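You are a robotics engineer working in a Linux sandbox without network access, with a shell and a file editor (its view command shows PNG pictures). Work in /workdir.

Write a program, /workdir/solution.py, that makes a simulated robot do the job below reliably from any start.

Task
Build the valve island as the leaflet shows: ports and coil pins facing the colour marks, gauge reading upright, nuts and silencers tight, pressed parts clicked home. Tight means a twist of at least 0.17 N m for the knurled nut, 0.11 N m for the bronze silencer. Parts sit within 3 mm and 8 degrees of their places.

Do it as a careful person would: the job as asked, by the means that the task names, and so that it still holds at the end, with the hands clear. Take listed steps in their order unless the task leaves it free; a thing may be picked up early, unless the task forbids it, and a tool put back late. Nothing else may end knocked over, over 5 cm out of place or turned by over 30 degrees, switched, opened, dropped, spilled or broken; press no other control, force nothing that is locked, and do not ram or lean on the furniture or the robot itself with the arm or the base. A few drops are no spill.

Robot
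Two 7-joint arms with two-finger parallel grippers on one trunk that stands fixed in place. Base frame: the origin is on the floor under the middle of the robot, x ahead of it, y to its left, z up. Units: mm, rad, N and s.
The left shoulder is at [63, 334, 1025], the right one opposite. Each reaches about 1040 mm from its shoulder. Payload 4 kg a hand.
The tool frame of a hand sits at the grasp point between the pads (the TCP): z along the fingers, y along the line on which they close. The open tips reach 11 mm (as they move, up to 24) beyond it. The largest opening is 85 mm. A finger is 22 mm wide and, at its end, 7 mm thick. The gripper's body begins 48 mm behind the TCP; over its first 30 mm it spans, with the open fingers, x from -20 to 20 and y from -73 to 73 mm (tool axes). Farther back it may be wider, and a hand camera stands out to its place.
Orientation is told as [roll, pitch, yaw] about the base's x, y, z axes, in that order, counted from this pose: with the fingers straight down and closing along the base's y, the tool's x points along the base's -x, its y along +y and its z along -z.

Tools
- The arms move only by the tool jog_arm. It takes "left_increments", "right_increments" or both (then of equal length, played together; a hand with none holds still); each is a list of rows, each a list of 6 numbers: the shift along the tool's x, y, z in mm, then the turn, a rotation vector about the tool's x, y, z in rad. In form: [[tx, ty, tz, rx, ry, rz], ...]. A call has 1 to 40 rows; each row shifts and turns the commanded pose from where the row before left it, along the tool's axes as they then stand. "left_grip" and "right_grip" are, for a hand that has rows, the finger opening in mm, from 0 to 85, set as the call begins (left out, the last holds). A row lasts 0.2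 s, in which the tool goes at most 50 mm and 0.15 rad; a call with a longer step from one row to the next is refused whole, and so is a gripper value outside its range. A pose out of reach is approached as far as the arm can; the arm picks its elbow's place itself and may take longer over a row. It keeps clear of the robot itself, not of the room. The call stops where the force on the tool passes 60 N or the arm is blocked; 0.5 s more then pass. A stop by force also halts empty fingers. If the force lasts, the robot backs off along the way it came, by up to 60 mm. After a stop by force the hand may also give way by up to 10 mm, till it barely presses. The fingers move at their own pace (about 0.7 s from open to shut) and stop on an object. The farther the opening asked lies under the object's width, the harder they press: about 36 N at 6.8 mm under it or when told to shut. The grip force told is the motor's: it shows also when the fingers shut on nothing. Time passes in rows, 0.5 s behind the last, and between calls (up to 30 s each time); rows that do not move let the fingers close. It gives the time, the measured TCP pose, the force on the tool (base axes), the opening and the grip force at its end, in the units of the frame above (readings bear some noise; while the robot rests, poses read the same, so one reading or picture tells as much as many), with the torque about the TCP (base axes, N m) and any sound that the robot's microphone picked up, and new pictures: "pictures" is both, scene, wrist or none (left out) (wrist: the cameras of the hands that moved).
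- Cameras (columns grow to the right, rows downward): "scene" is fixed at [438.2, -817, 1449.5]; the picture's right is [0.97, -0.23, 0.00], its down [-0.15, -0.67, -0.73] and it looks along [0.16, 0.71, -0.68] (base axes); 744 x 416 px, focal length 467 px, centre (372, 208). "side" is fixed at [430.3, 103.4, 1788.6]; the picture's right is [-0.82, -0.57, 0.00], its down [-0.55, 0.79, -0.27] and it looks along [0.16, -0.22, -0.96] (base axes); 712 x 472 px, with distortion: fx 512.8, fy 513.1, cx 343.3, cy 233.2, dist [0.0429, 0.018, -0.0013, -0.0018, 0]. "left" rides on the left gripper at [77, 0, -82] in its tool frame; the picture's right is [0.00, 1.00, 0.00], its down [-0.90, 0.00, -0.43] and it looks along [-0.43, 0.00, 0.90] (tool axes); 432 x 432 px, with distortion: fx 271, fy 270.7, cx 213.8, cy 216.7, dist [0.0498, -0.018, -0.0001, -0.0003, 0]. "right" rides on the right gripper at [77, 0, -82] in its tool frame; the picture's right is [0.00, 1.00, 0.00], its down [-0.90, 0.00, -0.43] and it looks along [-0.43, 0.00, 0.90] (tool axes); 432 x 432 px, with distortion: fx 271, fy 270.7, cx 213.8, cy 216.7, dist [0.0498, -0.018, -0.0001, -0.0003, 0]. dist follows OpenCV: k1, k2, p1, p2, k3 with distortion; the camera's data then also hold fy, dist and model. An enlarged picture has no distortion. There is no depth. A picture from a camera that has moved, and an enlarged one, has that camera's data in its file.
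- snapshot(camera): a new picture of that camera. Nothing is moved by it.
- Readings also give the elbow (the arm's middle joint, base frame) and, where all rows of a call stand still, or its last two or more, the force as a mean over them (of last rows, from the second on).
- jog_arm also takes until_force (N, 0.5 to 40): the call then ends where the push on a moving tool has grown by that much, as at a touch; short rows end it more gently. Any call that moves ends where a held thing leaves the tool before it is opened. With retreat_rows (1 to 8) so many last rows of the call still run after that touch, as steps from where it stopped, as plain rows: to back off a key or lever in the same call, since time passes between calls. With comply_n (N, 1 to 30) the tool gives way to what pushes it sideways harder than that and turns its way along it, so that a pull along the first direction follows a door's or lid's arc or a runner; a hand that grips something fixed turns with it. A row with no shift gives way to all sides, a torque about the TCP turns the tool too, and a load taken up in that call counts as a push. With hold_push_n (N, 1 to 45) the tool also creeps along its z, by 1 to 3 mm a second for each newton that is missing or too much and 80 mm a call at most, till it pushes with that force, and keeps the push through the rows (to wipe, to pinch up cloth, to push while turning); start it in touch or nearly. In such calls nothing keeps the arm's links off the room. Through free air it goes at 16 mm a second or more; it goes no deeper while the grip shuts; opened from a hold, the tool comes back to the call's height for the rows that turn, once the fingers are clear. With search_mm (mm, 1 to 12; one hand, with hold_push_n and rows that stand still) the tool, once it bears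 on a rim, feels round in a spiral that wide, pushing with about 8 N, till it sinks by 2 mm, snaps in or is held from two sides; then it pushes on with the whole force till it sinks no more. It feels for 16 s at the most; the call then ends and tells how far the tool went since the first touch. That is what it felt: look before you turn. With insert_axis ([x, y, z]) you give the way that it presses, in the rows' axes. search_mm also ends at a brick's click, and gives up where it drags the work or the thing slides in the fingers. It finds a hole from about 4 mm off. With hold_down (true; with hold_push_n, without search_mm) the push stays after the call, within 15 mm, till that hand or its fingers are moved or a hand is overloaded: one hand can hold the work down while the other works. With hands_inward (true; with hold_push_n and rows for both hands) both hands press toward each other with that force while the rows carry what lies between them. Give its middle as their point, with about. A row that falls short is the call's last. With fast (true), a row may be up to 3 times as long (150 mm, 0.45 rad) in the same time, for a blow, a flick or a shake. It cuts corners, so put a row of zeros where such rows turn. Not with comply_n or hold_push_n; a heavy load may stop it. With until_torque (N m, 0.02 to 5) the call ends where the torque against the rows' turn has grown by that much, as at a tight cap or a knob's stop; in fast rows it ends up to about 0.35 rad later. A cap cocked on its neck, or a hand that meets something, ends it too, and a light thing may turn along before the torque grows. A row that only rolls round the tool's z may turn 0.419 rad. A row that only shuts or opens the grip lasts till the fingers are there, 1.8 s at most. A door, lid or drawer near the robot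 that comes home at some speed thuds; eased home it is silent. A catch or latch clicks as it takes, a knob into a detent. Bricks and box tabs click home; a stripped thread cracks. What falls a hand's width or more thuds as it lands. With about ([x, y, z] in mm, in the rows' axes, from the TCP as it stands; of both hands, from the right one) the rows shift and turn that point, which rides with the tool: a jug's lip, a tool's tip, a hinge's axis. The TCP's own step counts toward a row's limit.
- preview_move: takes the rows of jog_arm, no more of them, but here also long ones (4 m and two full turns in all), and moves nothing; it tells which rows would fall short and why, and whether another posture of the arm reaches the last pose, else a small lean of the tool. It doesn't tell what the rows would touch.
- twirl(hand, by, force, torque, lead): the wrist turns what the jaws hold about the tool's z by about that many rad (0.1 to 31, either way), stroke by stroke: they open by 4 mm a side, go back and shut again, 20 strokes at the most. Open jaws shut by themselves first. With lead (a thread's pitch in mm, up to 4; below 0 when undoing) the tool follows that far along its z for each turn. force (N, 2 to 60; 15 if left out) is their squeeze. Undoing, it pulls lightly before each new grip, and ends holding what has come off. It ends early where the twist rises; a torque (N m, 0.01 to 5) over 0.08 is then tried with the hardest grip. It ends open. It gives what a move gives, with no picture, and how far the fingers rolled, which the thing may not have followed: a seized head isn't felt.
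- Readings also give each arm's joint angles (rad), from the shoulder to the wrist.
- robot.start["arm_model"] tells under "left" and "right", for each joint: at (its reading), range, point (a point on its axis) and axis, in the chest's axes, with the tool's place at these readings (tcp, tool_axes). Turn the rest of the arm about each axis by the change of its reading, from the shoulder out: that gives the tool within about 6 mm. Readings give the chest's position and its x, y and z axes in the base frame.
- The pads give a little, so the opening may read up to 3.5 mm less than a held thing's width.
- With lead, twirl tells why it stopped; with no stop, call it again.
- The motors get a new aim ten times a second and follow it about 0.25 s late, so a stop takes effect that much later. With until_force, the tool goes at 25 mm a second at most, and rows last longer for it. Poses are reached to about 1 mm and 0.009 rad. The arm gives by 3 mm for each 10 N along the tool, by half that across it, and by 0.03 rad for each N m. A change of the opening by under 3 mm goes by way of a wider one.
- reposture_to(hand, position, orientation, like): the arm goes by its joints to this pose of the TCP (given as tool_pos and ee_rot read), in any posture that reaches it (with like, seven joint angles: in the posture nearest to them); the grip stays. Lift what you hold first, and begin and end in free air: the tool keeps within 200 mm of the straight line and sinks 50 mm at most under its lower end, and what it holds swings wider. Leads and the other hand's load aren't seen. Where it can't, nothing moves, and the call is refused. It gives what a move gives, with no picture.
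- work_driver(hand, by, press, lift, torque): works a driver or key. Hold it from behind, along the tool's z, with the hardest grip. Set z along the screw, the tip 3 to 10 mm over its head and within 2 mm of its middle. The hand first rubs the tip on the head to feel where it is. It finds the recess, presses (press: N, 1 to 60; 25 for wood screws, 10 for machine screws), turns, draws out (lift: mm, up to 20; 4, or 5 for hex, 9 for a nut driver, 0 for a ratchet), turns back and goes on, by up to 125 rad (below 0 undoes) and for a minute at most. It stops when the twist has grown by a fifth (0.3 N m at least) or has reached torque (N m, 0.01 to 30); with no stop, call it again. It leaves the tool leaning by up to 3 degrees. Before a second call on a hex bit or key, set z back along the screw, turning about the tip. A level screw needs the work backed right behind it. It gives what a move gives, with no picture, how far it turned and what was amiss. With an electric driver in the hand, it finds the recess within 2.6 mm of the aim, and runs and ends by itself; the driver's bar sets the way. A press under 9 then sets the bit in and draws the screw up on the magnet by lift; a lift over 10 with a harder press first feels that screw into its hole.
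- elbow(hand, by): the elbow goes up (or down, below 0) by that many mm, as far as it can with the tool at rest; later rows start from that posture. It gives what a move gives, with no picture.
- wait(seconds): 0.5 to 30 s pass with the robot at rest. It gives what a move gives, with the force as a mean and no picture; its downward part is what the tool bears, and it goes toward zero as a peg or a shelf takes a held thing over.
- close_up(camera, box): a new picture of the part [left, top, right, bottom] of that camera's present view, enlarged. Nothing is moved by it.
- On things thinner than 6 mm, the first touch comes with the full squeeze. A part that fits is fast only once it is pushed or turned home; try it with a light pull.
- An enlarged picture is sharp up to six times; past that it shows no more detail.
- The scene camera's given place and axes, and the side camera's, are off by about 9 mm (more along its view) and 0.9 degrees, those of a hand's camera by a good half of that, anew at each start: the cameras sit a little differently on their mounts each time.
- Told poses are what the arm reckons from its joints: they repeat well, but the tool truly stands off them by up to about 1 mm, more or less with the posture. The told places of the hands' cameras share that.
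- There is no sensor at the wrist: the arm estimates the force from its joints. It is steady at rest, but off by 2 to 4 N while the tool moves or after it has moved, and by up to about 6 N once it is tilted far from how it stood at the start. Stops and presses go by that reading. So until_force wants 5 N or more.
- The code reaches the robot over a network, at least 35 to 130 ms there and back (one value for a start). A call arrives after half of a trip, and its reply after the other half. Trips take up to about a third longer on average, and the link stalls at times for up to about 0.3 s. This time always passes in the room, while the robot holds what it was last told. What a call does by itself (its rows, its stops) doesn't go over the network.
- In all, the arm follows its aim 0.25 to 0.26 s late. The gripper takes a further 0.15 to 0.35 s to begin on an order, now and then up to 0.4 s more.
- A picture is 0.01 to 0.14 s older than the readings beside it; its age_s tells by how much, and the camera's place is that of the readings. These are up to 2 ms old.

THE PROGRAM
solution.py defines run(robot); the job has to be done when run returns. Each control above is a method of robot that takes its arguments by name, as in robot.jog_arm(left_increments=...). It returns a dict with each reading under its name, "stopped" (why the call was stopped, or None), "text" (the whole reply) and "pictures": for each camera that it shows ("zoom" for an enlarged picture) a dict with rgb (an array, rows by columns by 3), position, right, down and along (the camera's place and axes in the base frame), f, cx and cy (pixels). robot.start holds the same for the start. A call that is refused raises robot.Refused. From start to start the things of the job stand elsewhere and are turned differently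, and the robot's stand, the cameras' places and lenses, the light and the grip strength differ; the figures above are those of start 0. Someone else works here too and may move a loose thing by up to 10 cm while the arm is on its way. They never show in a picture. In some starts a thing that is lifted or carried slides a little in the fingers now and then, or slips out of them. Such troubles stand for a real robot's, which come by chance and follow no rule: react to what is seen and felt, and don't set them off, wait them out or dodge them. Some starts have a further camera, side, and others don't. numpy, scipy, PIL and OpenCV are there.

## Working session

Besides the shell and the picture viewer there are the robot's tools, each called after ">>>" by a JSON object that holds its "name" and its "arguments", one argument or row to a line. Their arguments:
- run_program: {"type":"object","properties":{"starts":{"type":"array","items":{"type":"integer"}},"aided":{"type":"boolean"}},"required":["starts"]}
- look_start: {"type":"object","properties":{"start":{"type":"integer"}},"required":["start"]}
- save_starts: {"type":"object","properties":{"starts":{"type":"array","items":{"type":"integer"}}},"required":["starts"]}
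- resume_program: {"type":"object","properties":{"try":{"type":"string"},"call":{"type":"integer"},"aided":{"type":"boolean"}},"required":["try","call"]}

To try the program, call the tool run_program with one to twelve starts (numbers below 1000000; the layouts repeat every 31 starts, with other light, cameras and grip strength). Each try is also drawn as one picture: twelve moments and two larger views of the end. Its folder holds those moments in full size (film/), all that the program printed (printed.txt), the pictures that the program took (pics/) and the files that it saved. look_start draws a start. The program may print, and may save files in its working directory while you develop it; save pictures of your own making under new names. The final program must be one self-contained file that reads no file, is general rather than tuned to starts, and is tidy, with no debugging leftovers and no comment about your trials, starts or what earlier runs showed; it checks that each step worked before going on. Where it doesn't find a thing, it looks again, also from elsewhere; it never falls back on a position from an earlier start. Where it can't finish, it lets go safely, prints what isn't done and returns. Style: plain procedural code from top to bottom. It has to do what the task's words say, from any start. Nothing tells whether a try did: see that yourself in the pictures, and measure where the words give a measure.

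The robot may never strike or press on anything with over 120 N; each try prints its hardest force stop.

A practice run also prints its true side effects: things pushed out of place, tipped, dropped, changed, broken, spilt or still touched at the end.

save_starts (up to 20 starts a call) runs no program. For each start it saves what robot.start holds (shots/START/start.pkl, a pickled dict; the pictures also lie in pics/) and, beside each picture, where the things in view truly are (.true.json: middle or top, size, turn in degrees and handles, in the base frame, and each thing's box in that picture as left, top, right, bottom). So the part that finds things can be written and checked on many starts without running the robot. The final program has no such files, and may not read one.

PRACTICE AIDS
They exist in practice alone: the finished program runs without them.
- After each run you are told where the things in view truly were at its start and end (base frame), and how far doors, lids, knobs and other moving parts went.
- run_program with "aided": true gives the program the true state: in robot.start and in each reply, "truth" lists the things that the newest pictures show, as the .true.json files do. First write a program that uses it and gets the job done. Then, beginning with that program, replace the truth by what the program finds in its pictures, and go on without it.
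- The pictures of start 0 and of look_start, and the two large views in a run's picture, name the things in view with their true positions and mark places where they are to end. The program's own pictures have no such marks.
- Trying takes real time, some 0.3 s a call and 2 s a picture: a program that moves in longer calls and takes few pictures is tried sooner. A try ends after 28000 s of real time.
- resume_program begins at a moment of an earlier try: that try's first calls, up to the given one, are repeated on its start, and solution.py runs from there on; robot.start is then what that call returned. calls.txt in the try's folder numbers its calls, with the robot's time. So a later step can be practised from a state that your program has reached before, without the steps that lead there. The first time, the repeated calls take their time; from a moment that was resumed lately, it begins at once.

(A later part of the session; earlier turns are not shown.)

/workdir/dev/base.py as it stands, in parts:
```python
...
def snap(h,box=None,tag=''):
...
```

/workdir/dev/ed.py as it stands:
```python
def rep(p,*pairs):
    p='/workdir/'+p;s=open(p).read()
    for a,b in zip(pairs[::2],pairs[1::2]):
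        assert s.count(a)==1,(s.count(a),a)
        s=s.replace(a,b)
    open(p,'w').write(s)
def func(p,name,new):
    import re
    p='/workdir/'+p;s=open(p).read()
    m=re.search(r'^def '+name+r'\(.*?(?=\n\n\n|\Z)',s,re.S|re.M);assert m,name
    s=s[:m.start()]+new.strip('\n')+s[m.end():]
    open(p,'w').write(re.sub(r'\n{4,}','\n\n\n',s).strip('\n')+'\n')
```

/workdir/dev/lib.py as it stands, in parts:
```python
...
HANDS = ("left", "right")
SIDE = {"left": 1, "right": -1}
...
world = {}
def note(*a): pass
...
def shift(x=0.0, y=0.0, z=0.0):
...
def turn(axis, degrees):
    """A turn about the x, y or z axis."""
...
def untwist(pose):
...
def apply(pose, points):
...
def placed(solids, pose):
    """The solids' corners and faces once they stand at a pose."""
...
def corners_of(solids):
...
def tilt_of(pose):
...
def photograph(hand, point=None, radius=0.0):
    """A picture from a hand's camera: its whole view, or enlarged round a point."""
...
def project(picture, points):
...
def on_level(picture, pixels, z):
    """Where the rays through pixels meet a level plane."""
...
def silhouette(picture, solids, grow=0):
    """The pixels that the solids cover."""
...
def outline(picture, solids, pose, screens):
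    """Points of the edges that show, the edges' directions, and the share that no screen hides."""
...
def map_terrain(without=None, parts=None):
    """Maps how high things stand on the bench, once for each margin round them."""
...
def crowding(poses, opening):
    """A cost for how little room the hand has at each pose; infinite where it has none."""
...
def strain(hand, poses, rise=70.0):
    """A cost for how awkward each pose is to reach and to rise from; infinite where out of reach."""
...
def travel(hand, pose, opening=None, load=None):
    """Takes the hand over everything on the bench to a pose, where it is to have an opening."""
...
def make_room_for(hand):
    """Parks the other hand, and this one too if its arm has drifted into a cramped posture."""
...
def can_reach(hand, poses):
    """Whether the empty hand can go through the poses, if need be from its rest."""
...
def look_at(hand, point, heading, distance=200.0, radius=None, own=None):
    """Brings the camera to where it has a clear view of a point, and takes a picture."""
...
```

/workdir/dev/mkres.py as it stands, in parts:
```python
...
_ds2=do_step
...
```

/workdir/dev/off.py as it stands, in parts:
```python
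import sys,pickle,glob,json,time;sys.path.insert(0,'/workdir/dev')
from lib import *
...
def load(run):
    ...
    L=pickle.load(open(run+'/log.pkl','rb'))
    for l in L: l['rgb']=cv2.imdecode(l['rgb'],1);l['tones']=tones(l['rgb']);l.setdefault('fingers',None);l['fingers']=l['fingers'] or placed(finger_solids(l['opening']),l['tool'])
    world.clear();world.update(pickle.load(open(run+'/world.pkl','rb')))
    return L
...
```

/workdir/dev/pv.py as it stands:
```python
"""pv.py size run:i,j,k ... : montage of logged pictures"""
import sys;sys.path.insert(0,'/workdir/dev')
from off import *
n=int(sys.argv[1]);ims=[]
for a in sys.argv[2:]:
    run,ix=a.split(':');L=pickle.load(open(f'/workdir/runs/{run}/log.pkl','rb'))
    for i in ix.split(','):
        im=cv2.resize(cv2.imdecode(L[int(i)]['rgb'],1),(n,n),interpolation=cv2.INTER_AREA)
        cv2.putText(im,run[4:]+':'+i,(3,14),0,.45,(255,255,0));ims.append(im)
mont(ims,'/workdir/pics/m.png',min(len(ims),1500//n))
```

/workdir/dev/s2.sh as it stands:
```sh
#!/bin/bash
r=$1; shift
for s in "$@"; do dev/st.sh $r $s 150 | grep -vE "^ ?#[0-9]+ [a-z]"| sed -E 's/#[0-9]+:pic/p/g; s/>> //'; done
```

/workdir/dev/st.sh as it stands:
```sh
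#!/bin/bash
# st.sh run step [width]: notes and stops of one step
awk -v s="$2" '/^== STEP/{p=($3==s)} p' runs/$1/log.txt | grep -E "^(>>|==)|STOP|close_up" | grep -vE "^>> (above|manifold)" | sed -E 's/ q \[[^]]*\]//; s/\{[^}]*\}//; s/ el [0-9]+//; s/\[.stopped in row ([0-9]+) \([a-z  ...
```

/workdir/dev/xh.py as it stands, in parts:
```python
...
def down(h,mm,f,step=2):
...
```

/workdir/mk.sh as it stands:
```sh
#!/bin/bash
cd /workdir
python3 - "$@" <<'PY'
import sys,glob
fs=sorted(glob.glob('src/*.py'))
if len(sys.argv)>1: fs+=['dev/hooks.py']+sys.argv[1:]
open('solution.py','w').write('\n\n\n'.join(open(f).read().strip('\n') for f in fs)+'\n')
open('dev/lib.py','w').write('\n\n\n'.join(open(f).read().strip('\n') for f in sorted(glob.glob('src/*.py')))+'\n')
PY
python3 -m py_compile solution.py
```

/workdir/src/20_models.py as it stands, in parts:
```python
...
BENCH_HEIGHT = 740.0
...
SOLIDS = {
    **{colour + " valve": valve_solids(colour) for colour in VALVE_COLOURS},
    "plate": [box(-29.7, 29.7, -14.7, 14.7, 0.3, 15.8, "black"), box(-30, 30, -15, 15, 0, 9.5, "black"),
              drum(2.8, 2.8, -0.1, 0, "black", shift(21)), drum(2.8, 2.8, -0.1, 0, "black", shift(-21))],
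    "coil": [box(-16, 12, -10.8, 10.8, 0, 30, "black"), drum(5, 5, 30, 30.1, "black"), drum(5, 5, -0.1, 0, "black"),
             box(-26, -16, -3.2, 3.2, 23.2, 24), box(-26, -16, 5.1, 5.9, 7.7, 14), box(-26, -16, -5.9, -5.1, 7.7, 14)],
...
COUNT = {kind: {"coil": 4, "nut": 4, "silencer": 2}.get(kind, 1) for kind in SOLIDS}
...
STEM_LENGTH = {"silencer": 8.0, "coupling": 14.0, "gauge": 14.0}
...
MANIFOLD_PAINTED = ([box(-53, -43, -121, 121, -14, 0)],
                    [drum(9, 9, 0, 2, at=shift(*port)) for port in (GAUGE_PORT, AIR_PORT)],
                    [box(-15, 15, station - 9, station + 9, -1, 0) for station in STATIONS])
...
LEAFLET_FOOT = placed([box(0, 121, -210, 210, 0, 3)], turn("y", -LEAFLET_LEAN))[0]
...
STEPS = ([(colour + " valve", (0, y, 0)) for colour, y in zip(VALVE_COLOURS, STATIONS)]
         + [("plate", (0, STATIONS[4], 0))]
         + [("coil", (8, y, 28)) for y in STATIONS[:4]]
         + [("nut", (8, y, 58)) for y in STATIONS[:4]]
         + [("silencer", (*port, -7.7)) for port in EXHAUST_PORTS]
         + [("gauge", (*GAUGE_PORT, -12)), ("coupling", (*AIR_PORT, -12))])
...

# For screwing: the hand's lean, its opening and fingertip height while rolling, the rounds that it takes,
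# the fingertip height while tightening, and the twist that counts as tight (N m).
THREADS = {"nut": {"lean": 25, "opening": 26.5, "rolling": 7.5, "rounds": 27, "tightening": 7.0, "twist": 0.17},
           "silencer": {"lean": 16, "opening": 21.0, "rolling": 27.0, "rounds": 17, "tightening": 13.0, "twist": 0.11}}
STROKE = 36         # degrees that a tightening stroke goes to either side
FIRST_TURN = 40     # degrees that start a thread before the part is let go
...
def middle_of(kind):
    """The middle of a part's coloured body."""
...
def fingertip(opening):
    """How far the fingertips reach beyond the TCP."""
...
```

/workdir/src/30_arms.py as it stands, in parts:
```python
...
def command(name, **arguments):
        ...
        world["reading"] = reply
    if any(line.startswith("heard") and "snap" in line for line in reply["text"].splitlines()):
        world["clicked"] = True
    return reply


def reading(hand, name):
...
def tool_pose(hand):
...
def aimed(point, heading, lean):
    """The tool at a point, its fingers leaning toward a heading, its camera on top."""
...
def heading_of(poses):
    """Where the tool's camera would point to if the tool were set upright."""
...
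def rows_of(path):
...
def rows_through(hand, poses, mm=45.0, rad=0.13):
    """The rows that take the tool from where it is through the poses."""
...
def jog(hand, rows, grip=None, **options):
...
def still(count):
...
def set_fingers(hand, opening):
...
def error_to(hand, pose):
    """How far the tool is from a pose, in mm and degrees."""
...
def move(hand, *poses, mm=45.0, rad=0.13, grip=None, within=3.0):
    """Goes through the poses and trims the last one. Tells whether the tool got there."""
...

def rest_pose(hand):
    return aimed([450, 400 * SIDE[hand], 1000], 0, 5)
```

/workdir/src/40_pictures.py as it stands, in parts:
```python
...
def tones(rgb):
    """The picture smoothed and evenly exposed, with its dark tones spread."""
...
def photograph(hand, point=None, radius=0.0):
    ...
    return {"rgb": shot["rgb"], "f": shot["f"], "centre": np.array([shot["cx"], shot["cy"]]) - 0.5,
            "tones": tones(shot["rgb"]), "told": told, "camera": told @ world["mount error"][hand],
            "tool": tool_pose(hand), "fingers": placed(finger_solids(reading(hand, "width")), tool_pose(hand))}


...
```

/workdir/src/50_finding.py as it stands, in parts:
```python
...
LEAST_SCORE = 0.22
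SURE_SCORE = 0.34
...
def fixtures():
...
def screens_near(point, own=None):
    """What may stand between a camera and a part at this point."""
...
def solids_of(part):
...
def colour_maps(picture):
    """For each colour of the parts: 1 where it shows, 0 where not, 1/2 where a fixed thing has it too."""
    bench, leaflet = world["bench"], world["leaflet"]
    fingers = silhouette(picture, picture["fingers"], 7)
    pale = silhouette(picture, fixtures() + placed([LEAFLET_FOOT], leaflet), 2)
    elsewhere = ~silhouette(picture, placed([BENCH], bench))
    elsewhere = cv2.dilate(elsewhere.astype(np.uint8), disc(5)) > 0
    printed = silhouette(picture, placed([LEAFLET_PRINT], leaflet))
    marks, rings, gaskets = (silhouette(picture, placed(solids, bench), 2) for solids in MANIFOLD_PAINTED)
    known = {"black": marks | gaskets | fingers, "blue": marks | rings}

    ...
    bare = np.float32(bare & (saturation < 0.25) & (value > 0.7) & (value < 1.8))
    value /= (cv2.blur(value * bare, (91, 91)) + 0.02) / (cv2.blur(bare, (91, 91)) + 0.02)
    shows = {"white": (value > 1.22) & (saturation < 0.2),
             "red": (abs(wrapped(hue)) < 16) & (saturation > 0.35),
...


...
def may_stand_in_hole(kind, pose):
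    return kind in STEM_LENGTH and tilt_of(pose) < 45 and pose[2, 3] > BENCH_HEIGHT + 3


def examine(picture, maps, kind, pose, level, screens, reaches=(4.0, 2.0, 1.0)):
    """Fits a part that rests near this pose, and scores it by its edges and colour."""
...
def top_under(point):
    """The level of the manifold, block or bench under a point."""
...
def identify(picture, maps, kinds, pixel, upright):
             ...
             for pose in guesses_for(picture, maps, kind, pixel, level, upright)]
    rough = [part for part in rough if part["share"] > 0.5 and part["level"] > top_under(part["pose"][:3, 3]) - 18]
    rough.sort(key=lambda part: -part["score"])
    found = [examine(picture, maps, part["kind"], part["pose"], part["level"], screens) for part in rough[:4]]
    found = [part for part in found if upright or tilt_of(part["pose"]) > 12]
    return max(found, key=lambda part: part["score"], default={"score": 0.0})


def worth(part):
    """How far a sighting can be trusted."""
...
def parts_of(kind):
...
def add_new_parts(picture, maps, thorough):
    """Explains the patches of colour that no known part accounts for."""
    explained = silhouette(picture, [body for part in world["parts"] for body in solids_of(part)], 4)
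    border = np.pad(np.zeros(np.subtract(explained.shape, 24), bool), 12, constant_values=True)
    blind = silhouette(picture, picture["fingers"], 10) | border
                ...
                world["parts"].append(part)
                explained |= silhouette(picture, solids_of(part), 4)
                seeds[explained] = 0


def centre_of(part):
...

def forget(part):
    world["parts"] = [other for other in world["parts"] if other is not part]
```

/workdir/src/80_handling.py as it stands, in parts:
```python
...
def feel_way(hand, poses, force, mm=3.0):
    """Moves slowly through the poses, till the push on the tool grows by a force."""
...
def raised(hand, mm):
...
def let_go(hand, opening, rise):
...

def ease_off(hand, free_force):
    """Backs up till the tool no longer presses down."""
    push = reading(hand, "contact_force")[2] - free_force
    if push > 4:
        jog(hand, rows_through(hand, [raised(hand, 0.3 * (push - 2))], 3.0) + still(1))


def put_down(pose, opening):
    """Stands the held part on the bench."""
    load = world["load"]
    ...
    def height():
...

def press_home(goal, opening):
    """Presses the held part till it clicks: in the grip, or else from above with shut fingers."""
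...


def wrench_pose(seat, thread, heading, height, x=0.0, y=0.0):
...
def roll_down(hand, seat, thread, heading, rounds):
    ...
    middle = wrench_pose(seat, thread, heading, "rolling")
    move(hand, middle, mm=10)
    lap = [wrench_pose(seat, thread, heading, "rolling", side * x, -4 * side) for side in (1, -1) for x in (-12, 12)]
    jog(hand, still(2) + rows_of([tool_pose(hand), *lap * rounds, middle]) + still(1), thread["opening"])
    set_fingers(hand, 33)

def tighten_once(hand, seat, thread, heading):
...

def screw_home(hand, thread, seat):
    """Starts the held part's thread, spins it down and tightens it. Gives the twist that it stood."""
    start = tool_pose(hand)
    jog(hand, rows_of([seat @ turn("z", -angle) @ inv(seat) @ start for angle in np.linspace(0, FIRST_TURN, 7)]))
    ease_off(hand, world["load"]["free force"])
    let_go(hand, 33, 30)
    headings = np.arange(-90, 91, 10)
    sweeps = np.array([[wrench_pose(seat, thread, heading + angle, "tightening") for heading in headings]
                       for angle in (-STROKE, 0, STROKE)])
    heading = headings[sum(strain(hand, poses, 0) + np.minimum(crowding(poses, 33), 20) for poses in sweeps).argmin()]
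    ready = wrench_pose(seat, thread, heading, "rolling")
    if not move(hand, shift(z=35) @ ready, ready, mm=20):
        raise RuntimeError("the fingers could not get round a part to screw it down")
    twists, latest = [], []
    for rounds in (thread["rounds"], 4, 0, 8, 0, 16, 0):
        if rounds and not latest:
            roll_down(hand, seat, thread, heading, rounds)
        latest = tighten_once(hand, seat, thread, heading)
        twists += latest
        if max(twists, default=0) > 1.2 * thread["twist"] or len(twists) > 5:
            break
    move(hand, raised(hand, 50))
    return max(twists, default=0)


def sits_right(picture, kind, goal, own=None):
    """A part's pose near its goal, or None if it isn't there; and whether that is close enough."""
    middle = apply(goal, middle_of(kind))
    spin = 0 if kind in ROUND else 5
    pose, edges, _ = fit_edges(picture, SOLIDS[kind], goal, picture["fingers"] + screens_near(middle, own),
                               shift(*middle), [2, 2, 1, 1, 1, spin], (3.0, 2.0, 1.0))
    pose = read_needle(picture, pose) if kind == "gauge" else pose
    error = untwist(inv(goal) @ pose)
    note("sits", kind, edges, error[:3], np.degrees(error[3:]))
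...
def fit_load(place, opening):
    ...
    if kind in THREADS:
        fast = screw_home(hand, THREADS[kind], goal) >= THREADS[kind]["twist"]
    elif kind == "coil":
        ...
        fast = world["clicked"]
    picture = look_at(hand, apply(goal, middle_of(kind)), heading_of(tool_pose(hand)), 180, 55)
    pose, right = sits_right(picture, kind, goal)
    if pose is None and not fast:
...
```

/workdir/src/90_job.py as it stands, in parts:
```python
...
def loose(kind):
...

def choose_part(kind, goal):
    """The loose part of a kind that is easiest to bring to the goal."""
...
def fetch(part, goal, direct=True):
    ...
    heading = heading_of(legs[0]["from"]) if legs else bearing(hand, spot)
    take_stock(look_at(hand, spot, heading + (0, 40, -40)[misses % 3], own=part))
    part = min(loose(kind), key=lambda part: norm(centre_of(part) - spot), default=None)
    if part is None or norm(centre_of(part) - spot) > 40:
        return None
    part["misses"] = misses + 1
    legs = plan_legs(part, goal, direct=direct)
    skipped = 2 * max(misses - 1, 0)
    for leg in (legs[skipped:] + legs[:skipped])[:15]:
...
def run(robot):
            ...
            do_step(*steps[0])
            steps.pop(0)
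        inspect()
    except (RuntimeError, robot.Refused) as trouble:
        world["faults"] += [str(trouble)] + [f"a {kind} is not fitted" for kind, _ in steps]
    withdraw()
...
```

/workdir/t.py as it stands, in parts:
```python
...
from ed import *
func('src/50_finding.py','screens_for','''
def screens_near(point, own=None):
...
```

```bash
cd /workdir && cat > /tmp/e1.py <<'E'
import sys; sys.path.insert(0,'/workdir/dev')
from ed import *
F='src/50_finding.py'
rep(F,'''    return kind in STEM_LENGTH and tilt_of(pose) < 45 and pose[2, 3] > BENCH_HEIGHT + 3
''','''    return (kind in STEM_LENGTH and tilt_of(pose) < 45 and pose[2, 3] > BENCH_HEIGHT + 3
            and top_under(pose[:3, 3]) > BENCH_HEIGHT)


def could_rest(part):
    """Whether something bears the part, and its body keeps out of the manifold and the block."""
    if may_stand_in_hole(part["kind"], part["pose"]):
        return part["level"] > top_under(part["pose"][:3, 3]) - 18
    return part["level"] <= top_under(centre_of(part)) and all(point[2] > top_under(point) for point in core_of(part))
''',
'''    rough = [part for part in rough if part["share"] > 0.5 and part["level"] > top_under(part["pose"][:3, 3]) - 18]
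''','''    rough = [part for part in rough if part["share"] > 0.5 and could_rest(part)]
''',
'''for part in rough[:4]]''','''
             for part in rough[:4 if upright else 8]]''',
'''part["level"], screens) \n''','''part["level"], screens)\n''',
'''def forget(part):''','''def core_of(part):
    """A few points well inside a part."""
    return np.array([0.8 * body["corners"].mean(0) + 0.2 * centre_of(part) for body in solids_of(part)[:3]])


def clash(part, other):
    """Whether two sightings take up the same room."""
    return (norm(centre_of(part) - centre_of(other)) < 20
            or norm(core_of(part)[:, None] - core_of(other), axis=2).min() < 11)


def forget(part):''')
func(F,'take_stock','''
def take_stock(picture, thorough=True, anew=None):
    """Brings the list of loose parts up to date with what a picture shows.

    Whatever is near the point 'anew' is made out from scratch.
    """
    maps = colour_maps(picture)
    doubted = []
    for part in sorted((part for part in world["parts"] if not part["fitted"]), key=worth):
        screens = picture["fingers"] + screens_near(part["pose"][:3, 3], part)
        if outline(picture, SOLIDS[part["kind"]], part["pose"], screens)[2] > 0.75 * part["share"]:
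            seen = {**part, **examine(picture, maps, part["kind"], part["pose"], part["level"], screens)}
            faintly = seen["score"] > LEAST_SCORE or seen["edges"] > 0.4
            if anew is not None and norm(centre_of(part) - anew) < 22:
                forget(part)
                doubted += [seen] * faintly
            elif seen["score"] > SURE_SCORE and seen["edges"] > 0.5:
                if worth(seen) > 0.9 * worth(part) or norm(centre_of(seen) - centre_of(part)) > 4:
                    part.update(seen)
            elif seen["edges"] < 0.5 and (seen["range"] < 1.3 * part["range"] or seen["score"] < 0.3 * LEAST_SCORE):
                forget(part)
                doubted += [max(part, seen, key=worth)] * faintly
    add_new_parts(picture, maps, thorough)
    for part in doubted:
        rivals = [other for other in world["parts"] if not other["fitted"] and clash(part, other)]
        if all(worth(part) > worth(other) for other in rivals):
            for other in rivals:
                forget(other)
            world["parts"].append(part)
    for kind in SOLIDS:
        ranked = sorted(parts_of(kind), key=lambda part: -part["score"])
        for part in ranked[COUNT[kind]:]:
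            if part["score"] < SURE_SCORE:
                forget(part)
''')
J='src/90_job.py'
rep(J,'''    take_stock(look_at(hand, spot, heading + (0, 40, -40)[misses % 3], own=part))
    part = min(loose(kind), key=lambda part: norm(centre_of(part) - spot), default=None)
    if part is None or norm(centre_of(part) - spot) > 40:
        return None
''','''    take_stock(look_at(hand, spot, heading + (0, 40, -40)[misses % 3], own=part))
    spot = centre_of(loose_near(kind, spot) or part)
    take_stock(photograph(hand, spot, 70), anew=spot)
    part = loose_near(kind, spot)
    if part is None:
        return None
''','''def choose_part(''','''def loose_near(kind, spot):
    near = [part for part in loose(kind) if norm(centre_of(part) - spot) < 40]
    return min(near, key=lambda part: norm(centre_of(part) - spot), default=None)


def choose_part(''')
E
python3 /tmp/e1.py && ./mk.sh dev/none.py && cat > dev/tzoom.py <<'E'
"""take_stock(anew) on the logged zoomed pick_up pictures; reports where the result differs from the tracked part"""
import sys; sys.path.insert(0,'dev')
from off import *
from multiprocessing import Pool
def one(run):
    L=load(run);out=[];n=0;t0=time.process_time()
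    for i,l in enumerate(L):
        if l['tag']!='pick_up': continue
        world.update(pickle.loads(l['state']))
        c=on_level(l,[216,216],760)
        lo=[p for p in world['parts'] if not p['fitted']]
        part=min(lo,key=lambda p:norm(project(l,centre_of(p))-216)); spot=centre_of(part); before=len(world['parts'])
        take_stock(l,anew=spot); q=loose_near(part['kind'],spot); n+=1
        if q is None: out.append(f"{i} {part['kind']} LOST {[(p['kind'],round(p['score'],2)) for p in world['parts'] if norm(centre_of(p)-spot)<30]}"); continue
        d=norm(centre_of(q)-spot); a=np.degrees(norm(untwist(inv(part['pose'])@q['pose'])[3:])) if part['kind'] not in('nut','silencer','coupling') else np.degrees(np.arccos(np.clip(part['pose'][:3,2]@q['pose'][:3,2],-1,1)))
        if part['kind']=='plate': a=min(a,abs(180-a))
        if d>3 or a>8 or len(world['parts'])!=before or q['score']<0.34: out.append(f"{i} {part['kind']} d{d:.0f} a{a:.0f} tilt{tilt_of(part['pose']):.0f}>{tilt_of(q['pose']):.0f} s{part['score']:.2f}>{q['score']:.2f} n{len(world['parts'])-before:+d}")
    return f"{run} n{n} cpu{(time.process_time()-t0)/n:.1f}: "+'; '.join(out)
if __name__=='__main__':
    with Pool(4) as P:
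        for r in P.imap(one,sys.argv[1:]): print(r,flush=True)
E
nproc; OMP_NUM_THREADS=1 OPENBLAS_NUM_THREADS=1 python3 dev/tzoom.py $(ls runs | grep -E "^01[46]_")
```

```text
2
014_start10 n19 cpu0.5: 88 gauge d1 a1 tilt0>0 s0.49>0.16 n+0
014_start14 n18 cpu0.5: 88 gauge LOST []
014_start15 n20 cpu0.5: 42 plate LOST []; 92 gauge d1 a4 tilt0>0 s0.45>0.13 n+0
014_start2 n19 cpu0.4: 38 plate LOST []; 76 nut d1 a8 tilt8>0 s0.48>0.58 n+0; 88 gauge d0 a0 tilt0>0 s0.58>0.17 n+0
014_start3 n17 cpu0.3: 
014_start7 n16 cpu0.3: 82 gauge d1 a1 tilt0>0 s0.59>0.13 n+0
016_start31 n16 cpu0.4: 
016_start32 n19 cpu0.3: 85 gauge d0 a2 tilt0>0 s0.69>0.17 n+0; 93 coupling d2 a0 tilt0>0 s0.34>0.23 n+0
016_start35 n15 cpu0.4: 57 coil LOST []
016_start37 n20 cpu0.4: 88 gauge d0 a0 tilt0>0 s0.48>0.19 n+0; 92 coupling d0 a0 tilt0>0 s0.46>0.34 n+0; 96 coupling d2 a0 tilt0>0 s0.34>0.20 n+0
016_start38 n28 cpu0.3: 82 gauge d0 a2 tilt0>0 s0.66>0.15 n+0; 86 coupling d0 a0 tilt0>0 s0.44>0.31 n+0; 90 coupling d2 a1 tilt0>0 s0.34>0.25 n+0; 94 coupling d1 a1 tilt0>0 s0.34>0.22 n+0; 98 coupling d1 a1 tilt0>0 s0.34>0.22 n+0; 102 coupling d2 a0 tilt0>0 s0.34>0.23 n+0; 106 coupling d3 a0 tilt0>0 s0.34>0.22 n+0; 110 coupling d2 a1 tilt0>0 s0.34>0.21 n+0; 114 coupling d3 a1 tilt0>0 s0.34>0.21 n+0; 118 coupling d3 a1 tilt0>0 s0.34>0.21 n+0; 122 coupling d3 a1 tilt0>0 s0.34>0.19 n+0; 126 coupling d2 a1 tilt0>0 s0.34>0.21 n+0; 130 coupling d2 a1 tilt0>0 s0.34>0.21 n+0
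016_start39 n21 cpu0.3: 80 silencer d24 a64 tilt28>90 s0.41>0.57 n-1; 83 silencer d23 a62 tilt28>90 s0.41>0.57 n-1; 85 silencer d0 a1 tilt90>90 s0.55>0.59 n-1; 88 silencer d24 a62 tilt28>90 s0.41>0.53 n-1; 91 silencer d24 a62 tilt28>90 s0.41>0.55 n-1; 94 silencer d24 a62 tilt28>90 s0.41>0.55 n-1
016_start40 n17 cpu0.5: 82 gauge d0 a0 tilt0>0 s0.50>0.11 n+0; 86 coupling d0 a0 tilt0>0 s0.40>0.34 n+0
016_start42 n23 cpu0.3: 60 coil LOST []; 91 gauge d4 a31 tilt24>7 s0.55>0.18 n+0; 93 gauge d4 a29 tilt24>6 s0.55>0.19 n+0; 95 gauge d4 a31 tilt24>7 s0.55>0.18 n+0; 97 gauge d3 a24 tilt24>1 s0.55>0.17 n+0; 99 gauge d3 a26 tilt24>5 s0.55>0.14 n+0
016_start43 n26 cpu0.4: 26 yellow valve d0 a0 tilt0>0 s0.30>0.30 n+0; 91 gauge d0 a1 tilt0>0 s0.65>0.14 n+0; 95 coupling d0 a0 tilt0>0 s0.53>0.34 n+0; 99 coupling d2 a1 tilt0>0 s0.34>0.23 n+0; 103 coupling d2 a0 tilt0>0 s0.34>0.28 n+0; 107 coupling d2 a1 tilt0>0 s0.34>0.25 n+0; 111 coupling d2 a1 tilt0>0 s0.34>0.26 n+0; 115 coupling d2 a1 tilt0>0 s0.34>0.25 n+0; 119 coupling d2 a1 tilt0>0 s0.34>0.23 n+0
016_start44 n22 cpu0.4: 95 coupling d0 a0 tilt0>0 s0.48>0.33 n+0; 99 coupling d2 a0 tilt0>0 s0.34>0.19 n+0; 103 coupling d2 a0 tilt0>0 s0.34>0.21 n+0
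```

```bash
cd /workdir && cat > /tmp/e2.py <<'E'
import sys; sys.path.insert(0,'/workdir/dev')
from ed import *
F='src/50_finding.py'
rep(F,'''    value /= (cv2.blur(value * bare, (91, 91)) + 0.02) / (cv2.blur(bare, (91, 91)) + 0.02)
''','''    window = (int(91 * zoom),) * 2
    value /= (cv2.blur(value * bare, window) + 0.02) / (cv2.blur(bare, window) + 0.02)
''','''    bench, leaflet = world["bench"], world["leaflet"]
    fingers = silhouette(picture, picture["fingers"], 7)
    pale = silhouette(picture, fixtures() + placed([LEAFLET_FOOT], leaflet), 2)
''','''    bench, leaflet, zoom = world["bench"], world["leaflet"], picture["zoom"]
    fingers = silhouette(picture, picture["fingers"], 7 * zoom)
    pale = silhouette(picture, fixtures() + placed([LEAFLET_FOOT], leaflet), 2 * zoom)
''','placed(solids, bench), 2) for solids in MANIFOLD_PAINTED','placed(solids, bench), 2 * zoom) for solids in MANIFOLD_PAINTED',
'''    explained = silhouette(picture, [body for part in world["parts"] for body in solids_of(part)], 4)
''','''    margin = 4 * picture["zoom"]
    explained = silhouette(picture, [body for part in world["parts"] for body in solids_of(part)], margin)
''','solids_of(part), 4)\n','solids_of(part), margin)\n')
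rep('src/40_pictures.py','''            "tones": tones(shot["rgb"]), "told": told, "camera": told @ world["mount error"][hand],
''','''            "zoom": shot["f"] / lens["f"], "tones": tones(shot["rgb"]),
            "told": told, "camera": told @ world["mount error"][hand],
''')
rep('dev/off.py',"l['tones']=tones(l['rgb']);","l['tones']=tones(l['rgb']);l.setdefault('zoom',l['f']/271);")
E
python3 /tmp/e2.py && ./mk.sh dev/none.py && sed -i "s/or q\['score'\]<0.34/or q['score']<0.22/" dev/tzoom.py && OMP_NUM_THREADS=1 OPENBLAS_NUM_THREADS=1 python3 dev/tzoom.py 014_start10 014_start14 014_start15 014_start2 014_start7 016_start35 016_start40 016_start42 016_start44; python3 dev/pv.py 300 014_start15:42 014_start2:38 016_start35:57 016_start42:60 014_start14:88
```

```text
014_start10 n19 cpu0.5: 
014_start14 n18 cpu0.5: 88 gauge LOST []
014_start15 n20 cpu0.4: 42 plate LOST []
014_start2 n19 cpu0.5: 38 plate LOST []; 76 nut d1 a8 tilt8>0 s0.48>0.58 n+0
014_start7 n16 cpu0.4: 
016_start35 n15 cpu0.5: 57 coil LOST []
016_start40 n17 cpu0.4: 
016_start42 n23 cpu0.3: 60 coil LOST []; 91 gauge d3 a24 tilt24>0 s0.55>0.70 n+0; 93 gauge d3 a24 tilt24>0 s0.55>0.72 n+0; 95 gauge d3 a24 tilt24>0 s0.55>0.70 n+0; 97 gauge d3 a24 tilt24>0 s0.55>0.68 n+0; 99 gauge d3 a24 tilt24>0 s0.55>0.61 n+0
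016_start44 n22 cpu0.4: 99 coupling d2 a0 tilt0>0 s0.34>0.19 n+0; 103 coupling d2 a0 tilt0>0 s0.34>0.21 n+0
```

View /workdir/pics/m.png

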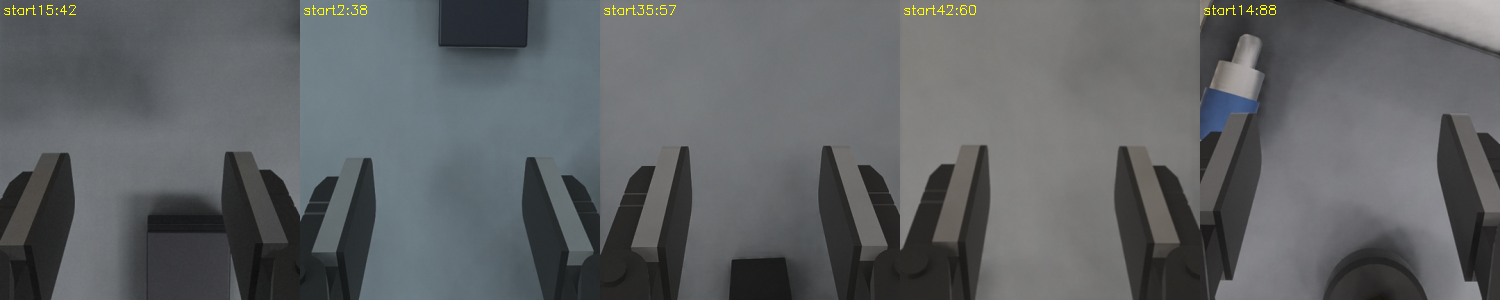

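```bash
cd /workdir && cat > /tmp/e3.py <<'E'
import sys; sys.path.insert(0,'/workdir/dev')
from ed import *
H='src/80_handling.py'
func(H,'ease_off','''
def ease_off(hand, free_force):
    """Backs up till the tool no longer presses down."""
    for _ in range(4):
        push = reading(hand, "contact_force")[2] - free_force
        if push < 5:
            break
        jog(hand, rows_through(hand, [raised(hand, 0.35 * push)], 3.0) + still(1))
''')
func(H,'press_home','''
def bear_down(hand, lowest, free_force):
    """Presses down step by step till a click is heard, the push is hard or the tool is down at a height."""
    for _ in range(8):
        if world["clicked"] or tool_pose(hand)[2, 3] < lowest or reading(hand, "contact_force")[2] > free_force + 32:
            break
        jog(hand, rows_through(hand, [raised(hand, -5)], 2.5) + still(1))
    note("bear", world["clicked"], tool_pose(hand)[2, 3] - lowest, reading(hand, "contact_force")[2] - free_force)
    ease_off(hand, free_force)


def best_way(tools, costs, present, rise):
    """The hand that best reaches one of several ways through poses, and the index of that way."""
    costs = np.array([costs + strain(hand, tools, rise).sum(0) + 3 * (hand != present) for hand in HANDS])
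    hand, index = np.unravel_index(costs.argmin(), costs.shape)
    return HANDS[hand], index


def press_from_above(hand, stack):
    """Presses with shut fingers on the top of a stack of parts, till the lowest clicks home."""
    corners = corners_of([body for part in stack for body in solids_of(part)])
    top = corners[corners[:, 2] > corners[:, 2].max() - 0.5].mean(0)
    choices = [(heading, lean) for heading in range(-90, 91, 15) for lean in (8, 16, 24)]
    tools = np.array([aimed(top, heading, lean) @ shift(9, 0, -fingertip(0)) for heading, lean in choices])
    map_terrain(parts=[part for part in world["parts"] if not any(part is other for other in stack)])
    hand, index = best_way(tools[None], np.minimum(crowding(tools, 0), 20) + np.array(choices)[:, 1] / 10, hand, 30)
    map_terrain(parts=world["parts"] + [{**part, "pose": shift(z=12) @ part["pose"]} for part in stack])
    make_room_for(hand)
    set_fingers(hand, 0)
    world["clicked"] = False
    if travel(hand, shift(z=25) @ tools[index]):
        free_force = reading(hand, "contact_force")[2]
        feel_way(hand, [shift(z=-2) @ tools[index]], 6)
        bear_down(hand, tools[index][2, 3] - 5, free_force)
        move(hand, raised(hand, 40), mm=15, within=25)


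def press_home(goal, opening):
    """Presses the held part till it clicks: in the grip, or else from above with shut fingers."""
    load = world["load"]
    hand = load["hand"]
    bear_down(hand, (goal @ load["held"])[2, 3] - 2, load["free force"])
    let_go(hand, opening, 80)
    if not world["clicked"]:
        press_from_above(hand, [{"kind": load["kind"], "pose": goal}])


def press_back():
    """Presses home anew what was heard to spring from its seat near the hand."""
    hand, spot = world.pop("sprung")
    fitted = [part for part in world["parts"] if part["fitted"]]
    pressed = [part for part in fitted if part["kind"] not in (*THREADS, "coil")]
    for part in sorted(pressed, key=lambda part: norm(part["pose"][:2, 3] - spot[:2]))[:3]:
        press_from_above(hand, [other for other in fitted if norm(np.subtract(other["place"], part["place"])[:2]) < 12])
        if world["clicked"]:
            return
    world["faults"].append("a part sprang from its seat and did not click home again")
''')
func(H,'screw_home','''
def screw_home(hand, thread, seat):
    """Spins a started part down its thread and tightens it. Gives the twist that it stood."""
    headings = np.arange(-90, 91, 10)
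    sweeps = np.array([[wrench_pose(seat, thread, heading + angle, "tightening") for heading in headings]
                       for angle in (-STROKE, 0, STROKE)])
    costs = sum(np.minimum(crowding(poses, 33), 20) for poses in sweeps) + (headings / thread["heading"]) ** 4
    worker, index = best_way(sweeps, costs, hand, 0)
    hand, heading, seat = worker, headings[index], world["manifold"][worker] @ inv(world["manifold"][hand]) @ seat
    ready = wrench_pose(seat, thread, heading, "rolling")
    make_room_for(hand)
    if not (can_reach(hand, [shift(z=35) @ ready, ready]) and travel(hand, shift(z=35) @ ready, 33)
            and move(hand, ready, mm=20)):
        raise RuntimeError("the fingers could not get round a part to screw it down")
    twists, latest = [], []
    for rounds in (thread["rounds"], 3, 3, 3, 0, 6, 0, 12, 0):
        if rounds and not latest:
            roll_down(hand, seat, thread, heading, rounds)
        latest = tighten_once(hand, seat, thread, heading)
        twists += latest
        if max(twists, default=0) > 1.2 * thread["twist"] or len(twists) > 5:
            break
    move(hand, raised(hand, 50))
    return max(twists, default=0)


def start_thread(hand, seat):
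    """Turns the held part into its thread and lets go of it."""
    start = tool_pose(hand)
    jog(hand, rows_of([seat @ turn("z", -angle) @ inv(seat) @ start for angle in np.linspace(0, FIRST_TURN, 7)]))
    ease_off(hand, world["load"]["free force"])
    let_go(hand, 33, 30)
''')
rep(H,'''        fast = screw_home(hand''','''        start_thread(hand, goal)
        fast = screw_home(hand''')
rep('src/30_arms.py','''    if any(line.startswith("heard") and "snap" in line for line in reply["text"].splitlines()):
        world["clicked"] = True
''','''    sounds = "".join(line for line in reply["text"].splitlines() if line.startswith("heard"))
    if "snap" in sounds:
        world["clicked"] = True
    if "pop" in sounds:
        world["sprung"] = (working_hand(), apply(tool_pose(working_hand()), [0, 0, 20]))
''','''def rest_pose(hand):
    return aimed([450, 400 * SIDE[hand], 1000], 0, 5)
''','''def rest_pose(hand):
    return aimed([450, 400 * SIDE[hand], 1000], 0, 5)


def working_hand():
    return max(HANDS, key=lambda hand: error_to(hand, rest_pose(hand))[0])
''')
rep(H,'''    picture = look_at(hand, apply(goal, middle_of(kind)), heading_of(tool_pose(hand)), 180, 55)
''','''    hand = working_hand()
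    picture = look_at(hand, apply(goal, middle_of(kind)), heading_of(tool_pose(hand)), 180, 55)
''')
rep('src/90_job.py','''            steps.pop(0)
''','''            steps.pop(0)
            if "sprung" in world:
                press_back()
''')
rep('src/20_models.py','''# For screwing: the hand's lean, its opening and fingertip height while rolling, the rounds that it takes,
# the fingertip height while tightening, and the twist that counts as tight (N m).
THREADS = {"nut": {"lean": 25, "opening": 26.5, "rolling": 7.5, "rounds": 27, "tightening": 7.0, "twist": 0.17},
           "silencer": {"lean": 16, "opening": 21.0, "rolling": 27.0, "rounds": 17, "tightening": 13.0, "twist": 0.11}}
''','''# For screwing: the hand's lean, how far its heading may stray, its opening and fingertip height while rolling,
# the rounds that it takes, the fingertip height while tightening, and the twist that counts as tight (N m).
THREADS = {"nut": {"lean": 25, "heading": 28, "opening": 26.5, "rolling": 7.5, "rounds": 23,
                   "tightening": 7.0, "twist": 0.17},
           "silencer": {"lean": 16, "heading": 90, "opening": 21.0, "rolling": 27.0, "rounds": 17,
                        "tightening": 13.0, "twist": 0.11}}
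''')
E
python3 /tmp/e3.py && ./mk.sh dev/none.py; cat mk.sh; for r in runs/016_*; do echo -n "$(grep -c 'roll_down/set_fingers' $r/log.txt)/$(grep -c 'tighten_once/move' $r/log.txt)/$(grep -c '>> twist' $r/log.txt) "; done; grep -h ">> twist" runs/016_*/log.txt | awk '{printf "%s ",$3}'; python3 - <<'E'
import pickle
for r in ('016_start40','016_start38'):
    S=pickle.load(open(f'/workdir/runs/{r}/snap.pkl','rb')); print(r,{k:v[0] for k,v in S.items() if k>8})
E
```

```text
#!/bin/bash
cd /workdir
python3 - "$@" <<'PY'
import sys,glob
fs=sorted(glob.glob('src/*.py'))
if len(sys.argv)>1: fs+=['dev/hooks.py']+sys.argv[1:]
open('solution.py','w').write('\n\n\n'.join(open(f).read().strip('\n') for f in fs)+'\n')
open('dev/lib.py','w').write('\n\n\n'.join(open(f).read().strip('\n') for f in sorted(glob.glob('src/*.py')))+'\n')
PY
python3 -m py_compile solution.py
5/6/4 7/14/7 4/5/4 6/6/6 8/10/11 5/6/8 6/11/10 6/7/6 8/8/6 6/6/6 0.38 0.13 0.27 0.31 0.31 0.15 0.29 0.28 0.63 0.5 0.63 0.12 0.28 0.35 0.32 0.21 0.6 0.51 0.36 0.48 0.53 0.16 0.32 0.21 0.02 0.05 0.27 0.17 0.12 0.21 0.14 0.23 0.39 0.28 0.17 -0.04 0.2 0.22 0.36 0.35 0.17 0.16 0.18 0.28 0.27 0.08 0.24 0.4 0.33 0.4 0.54 0.36 0.59 0.38 0.37 0.4 0.48 0.63 0.52 0.4 0.63 0.61 0.23 0.5 0.34 0.47 0.61 0.68 016_start40 {9: 225, 10: 286, 11: 322, 12: 365, 13: 397, 14: 433, 15: 467, 16: 486}
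016_start38 {9: 208, 10: 265, 11: 321, 12: 372, 13: 420, 14: 454, 15: 486, 16: 503}
```

```bash
cd /workdir && cat > dev/xpop.py <<'E'
_ds3=do_step
def do_step(kind,place):
    if STEPS.index((kind,place))!=10: return
    hand='left'; th=THREADS['nut']; seat=world['manifold'][hand]@shift(8,108,58)
    def fix(tag):
        if 'sprung' in world:
            print(tag,'POP'); press_back(); print('  back',world['clicked']); return True
    def go(h):
        make_room_for(hand); map_terrain(); ready=wrench_pose(seat,th,h,'rolling')
        return travel(hand,shift(z=35)@ready,33) and move(hand,ready,mm=20)
    for h in (-60,-75,-45,-30,-15,0):
        if not go(h): print(h,'no reach'); continue
        roll_down(hand,seat,th,h,14); move(hand,raised(hand,50))
        if not fix(f'roll {h}'): print('roll',h,'ok')
    for h,sg in ((0,1),(0,-1),(-60,1)):
        go(h); set_fingers(hand,26.5); f0=reading(hand,'contact_force'); out=[]
        for y in range(3,15,1):
            jog(hand,rows_of([wrench_pose(seat,th,h,'rolling',0,sg*(0 if y==3 else y-1)),wrench_pose(seat,th,h,'rolling',0,sg*y)])+still(2))
            out.append(round(float(norm((reading(hand,'contact_force')-f0)[:2])),1))
            if 'sprung' in world or out[-1]>22: break
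        jog(hand,rows_of([wrench_pose(seat,th,h,'rolling',0,sg*y),wrench_pose(seat,th,h,'rolling')])+still(1)); set_fingers(hand,33); move(hand,raised(hand,50))
        print('side',h,sg,out); fix('side')
    _ds2(*STEPS[15]); _ds2(*STEPS[16])
    raise RuntimeError('dev stop')
E
python3 dev/mkres.py 016_start42 10 dev/xpop.py
```

```text
call 294
```

>>> {"name": "resume_program", "arguments": {
  "try": "runs/016_start42",
  "call": 294
}}

```text
start 42: the program ran to its end; ended at 846 s after 145 calls; force stops 0; side effects: none; picture: runs/017_start42/film.png
truly, at the start (base frame, mm): solenoid coil middle [583.0, 86.0, 755.0], turned 58.0 degrees; solenoid coil middle [608.0, 157.0, 755.0], turned -62.0 degrees; solenoid coil middle [462.0, 174.0, 755.0], turned 171.0 degrees; solenoid coil middle [668.0, 167.0, 755.0], turned 42.0 degrees; red valve middle [535.0, 270.0, 775.0], turned -104.0 degrees; knurled nut middle [557.0, -324.0, 747.0], turned 165.0 degrees; yellow valve middle [723.0, 308.0, 775.0], turned -127.0 degrees; knurled nut middle [570.0, -271.0, 747.0], turned -10.0 degrees; green valve middle [756.0, 230.0, 775.0], turned 89.0 degrees; knurled nut middle [698.0, -527.0, 747.0], turned -18.0 degrees; blue valve middle [501.0, 353.0, 775.0], turned 162.0 degrees; knurled nut middle [787.0, -502.0, 747.0], turned 116.0 degrees; blanking plate middle [481.0, -110.0, 748.0], turned -139.0 degrees; bronze silencer middle [455.0, -178.0, 762.0], turned 123.0 degrees; bronze silencer middle [454.0, -334.0, 762.0], turned 99.0 degrees; air coupling middle [694.0, -322.0, 766.0], turned 150.0 degrees
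truly, at the end (base frame, mm): solenoid coil middle [670.0, -26.0, 819.0], turned -90.0 degrees; solenoid coil middle [670.0, 29.0, 819.0], turned -90.0 degrees; solenoid coil middle [669.0, 82.0, 819.0], turned -91.0 degrees; solenoid coil middle [670.0, -79.0, 819.0], turned -90.0 degrees; red valve middle [664.0, 82.0, 811.0], turned -90.0 degrees; knurled nut middle [557.0, -324.0, 747.0], turned 165.0 degrees; yellow valve middle [664.0, 28.0, 811.0], turned -90.0 degrees; knurled nut middle [676.0, 82.0, 842.0], turned -28.0 degrees; green valve middle [664.0, -26.0, 811.0], turned -90.0 degrees; knurled nut middle [698.0, -527.0, 747.0], turned -18.0 degrees; blue valve middle [664.0, -80.0, 811.0], turned -90.0 degrees; knurled nut middle [787.0, -502.0, 747.0], turned 116.0 degrees; blanking plate middle [668.0, -134.0, 784.0], turned 90.0 degrees; bronze silencer middle [455.0, -178.0, 762.0], turned 123.0 degrees; bronze silencer middle [454.0, -334.0, 762.0], turned 99.0 degrees; air coupling middle [638.0, -246.0, 790.0], turned 159.0 degrees
roll -60 ok
roll -75 ok
roll -45 ok
roll -30 ok
roll -15 ok
roll 0 ok
side 0 1 [2.9, 4.1, 5.4, 5.1, 6.7, 7.5, 8.7, 9.8, 9.8, 10.9, 12.2, 12.7]
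side 0 -1 [1.6, 3.4, 4.7, 5.2, 6.3, 7.8, 9.1, 10.4, 11.6, 11.7, 12.6, 13.6]
side -60 1 [2.9, 3.6, 3.6, 5.2, 6.5, 8.2, 9.5, 10.9, 11.9, 13.4, 14.9, 15.0]
Not done: dev stop; a nut is not fitted; a nut is not fitted; a nut is not fitted; a silencer is not fitted; a silencer is not fitted; a gauge is not fitted; a coupling is not fitted.
t 846 real 997 cpu 14 []
```

```bash
cd /workdir && dev/s2.sh 017_start42 15 16 | grep -E "LEG|bear|touch|sits" | cut -c1-100; cat > dev/xpop.py <<'E'
def do_step(kind,place):
    if STEPS.index((kind,place))!=10: return
    th=THREADS['nut']
    def fix():
        if 'sprung' in world:
            set_fingers(hand,33); move(hand,raised(hand,50)); press_back(); print('  back',world['clicked']); return True
    def go(h,key='rolling'):
        make_room_for(hand); map_terrain(); ready=wrench_pose(seat,th,h,key)
        return travel(hand,shift(z=35)@ready,33) and move(hand,ready,mm=20)
    hand='left'; seat=world['manifold'][hand]@shift(8,108,58)
    go(-20); set_fingers(hand,0); f0=reading(hand,'contact_force'); out=[]
    for i in range(25):
        jog(hand,rows_through(hand,[raised(hand,1.5)])+still(1)); out.append(round(float((reading(hand,'contact_force')-f0)[2]),1))
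        if 'sprung' in world: break
    print('pull',out); fix()
    for hand,y,step,H in (('right',54,10,(55,20)),):
        _ds2(*STEPS[step]); seat=world['manifold'][hand]@shift(8,y,58)
        go(0,'tightening'); set_fingers(hand,0); jog(hand,rows_of([wrench_pose(seat,th,a,'tightening') for a in range(0,71,7)])); set_fingers(hand,33); move(hand,raised(hand,40))
        for h in H:
            go(h); res=''
            for k in range(18):
                s=shift(z=(-1,0,1)[k%3])@seat
                mid=wrench_pose(s,th,h,'rolling'); move(hand,mid,mm=10)
                lap=[wrench_pose(s,th,h,'rolling',-side*x,-4*side) for side in (1,-1) for x in (-12,12)]
                jog(hand,still(2)+rows_of([tool_pose(hand),*lap*3,mid])+still(1),26.5)
                roll_down(hand,s,th,h,8)
                if fix(): res+='P'; go(h)
                else: res+='.'
            print(hand,h,res); move(hand,raised(hand,50))
    raise RuntimeError('dev stop')
E
python3 dev/mkres.py 016_start42 10 dev/xpop.py
```

```text
p0 p1 LEG gauge right c0.5 w39 o53/53 83/10>-30/10 [ 579.5 -528.77 740. ] tilt0 score0.71
touch [-0.26 -0.1 0.39 -0. 0.01 -0. ]
bear True 2.4 -1.1
p4 sits gauge 0.95 [-0.22 0. 1.11] [-0.07 -0.08 -1. ]
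p5 p6 LEG coupling right c0.0 w23 o37/37 30/10>40/10 [ 693.29 -322.03 740. ] tilt0 score0.45
touch [-0.21 -0.12 6.79 0. -0. -0. ]
bear True 1.88 17.9
p9 sits coupling 0.92 [ 0.65 0.38 -0.08] [-0.02 0.22 -0. ]
call 294
```

>>> {"name": "resume_program", "arguments": {
  "try": "runs/016_start42",
  "call": 294
}}

```text
start 42: the program ran to its end; ended at 1254 s after 249 calls; force stops 0; side effects: none; picture: runs/018_start42/film.png
truly, at the start (base frame, mm): solenoid coil middle [583.0, 86.0, 755.0], turned 58.0 degrees; solenoid coil middle [608.0, 157.0, 755.0], turned -62.0 degrees; solenoid coil middle [462.0, 174.0, 755.0], turned 171.0 degrees; solenoid coil middle [668.0, 167.0, 755.0], turned 42.0 degrees; red valve middle [535.0, 270.0, 775.0], turned -104.0 degrees; knurled nut middle [557.0, -324.0, 747.0], turned 165.0 degrees; yellow valve middle [723.0, 308.0, 775.0], turned -127.0 degrees; knurled nut middle [570.0, -271.0, 747.0], turned -10.0 degrees; green valve middle [756.0, 230.0, 775.0], turned 89.0 degrees; knurled nut middle [698.0, -527.0, 747.0], turned -18.0 degrees; blue valve middle [501.0, 353.0, 775.0], turned 162.0 degrees; knurled nut middle [787.0, -502.0, 747.0], turned 116.0 degrees; blanking plate middle [481.0, -110.0, 748.0], turned -139.0 degrees; bronze silencer middle [455.0, -178.0, 762.0], turned 123.0 degrees; bronze silencer middle [454.0, -334.0, 762.0], turned 99.0 degrees; air coupling middle [694.0, -322.0, 766.0], turned 150.0 degrees
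truly, at the end (base frame, mm): solenoid coil middle [670.0, -26.0, 819.0], turned -90.0 degrees; solenoid coil middle [670.0, 28.0, 819.0], turned -91.0 degrees; solenoid coil middle [669.0, 83.0, 819.0], turned -90.0 degrees; solenoid coil middle [670.0, -79.0, 819.0], turned -90.0 degrees; red valve middle [664.0, 82.0, 811.0], turned -89.0 degrees; knurled nut middle [557.0, -324.0, 747.0], turned 165.0 degrees; yellow valve middle [664.0, 28.0, 811.0], turned -90.0 degrees; knurled nut middle [676.0, 82.0, 842.0], turned -28.0 degrees; green valve middle [664.0, -26.0, 811.0], turned -90.0 degrees; knurled nut middle [676.0, 28.0, 842.0], turned 15.0 degrees; blue valve middle [664.0, -80.0, 811.0], turned -90.0 degrees; knurled nut middle [787.0, -502.0, 747.0], turned 116.0 degrees; blanking plate middle [668.0, -134.0, 784.0], turned 90.0 degrees; bronze silencer middle [455.0, -178.0, 762.0], turned 123.0 degrees; bronze silencer middle [454.0, -334.0, 762.0], turned 99.0 degrees; air coupling middle [694.0, -322.0, 766.0], turned 150.0 degrees
pull [-3.7, -5.3, -8.6, -10.0, -2.3]
  back True
right 55 ..................
right 20 ..................
Not done: dev stop; a nut is not fitted; a nut is not fitted; a nut is not fitted; a silencer is not fitted; a silencer is not fitted; a gauge is not fitted; a coupling is not fitted.
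t 1254 real 920 cpu 17 []
```

```bash
cd /workdir && cat > /tmp/e4.py <<'E'
import sys; sys.path.insert(0,'/workdir/dev')
from ed import *
H='src/80_handling.py'
rep(H,'''    jog(hand, still(2) + rows_of([tool_pose(hand), *lap * rounds, middle]) + still(1), thread["opening"])
''','''    for done in range(0, rounds, 8):
        rows = rows_of([middle, *lap * min(rounds - done, 8), middle])
        jog(hand, still(2) + rows + still(1), thread["opening"])
''','''    move(hand, middle, mm=10)
''','''    move(hand, middle, mm=10, within=1.0)
''')
E
python3 /tmp/e4.py && ./mk.sh dev/none.py
```

```text
(no output)
```

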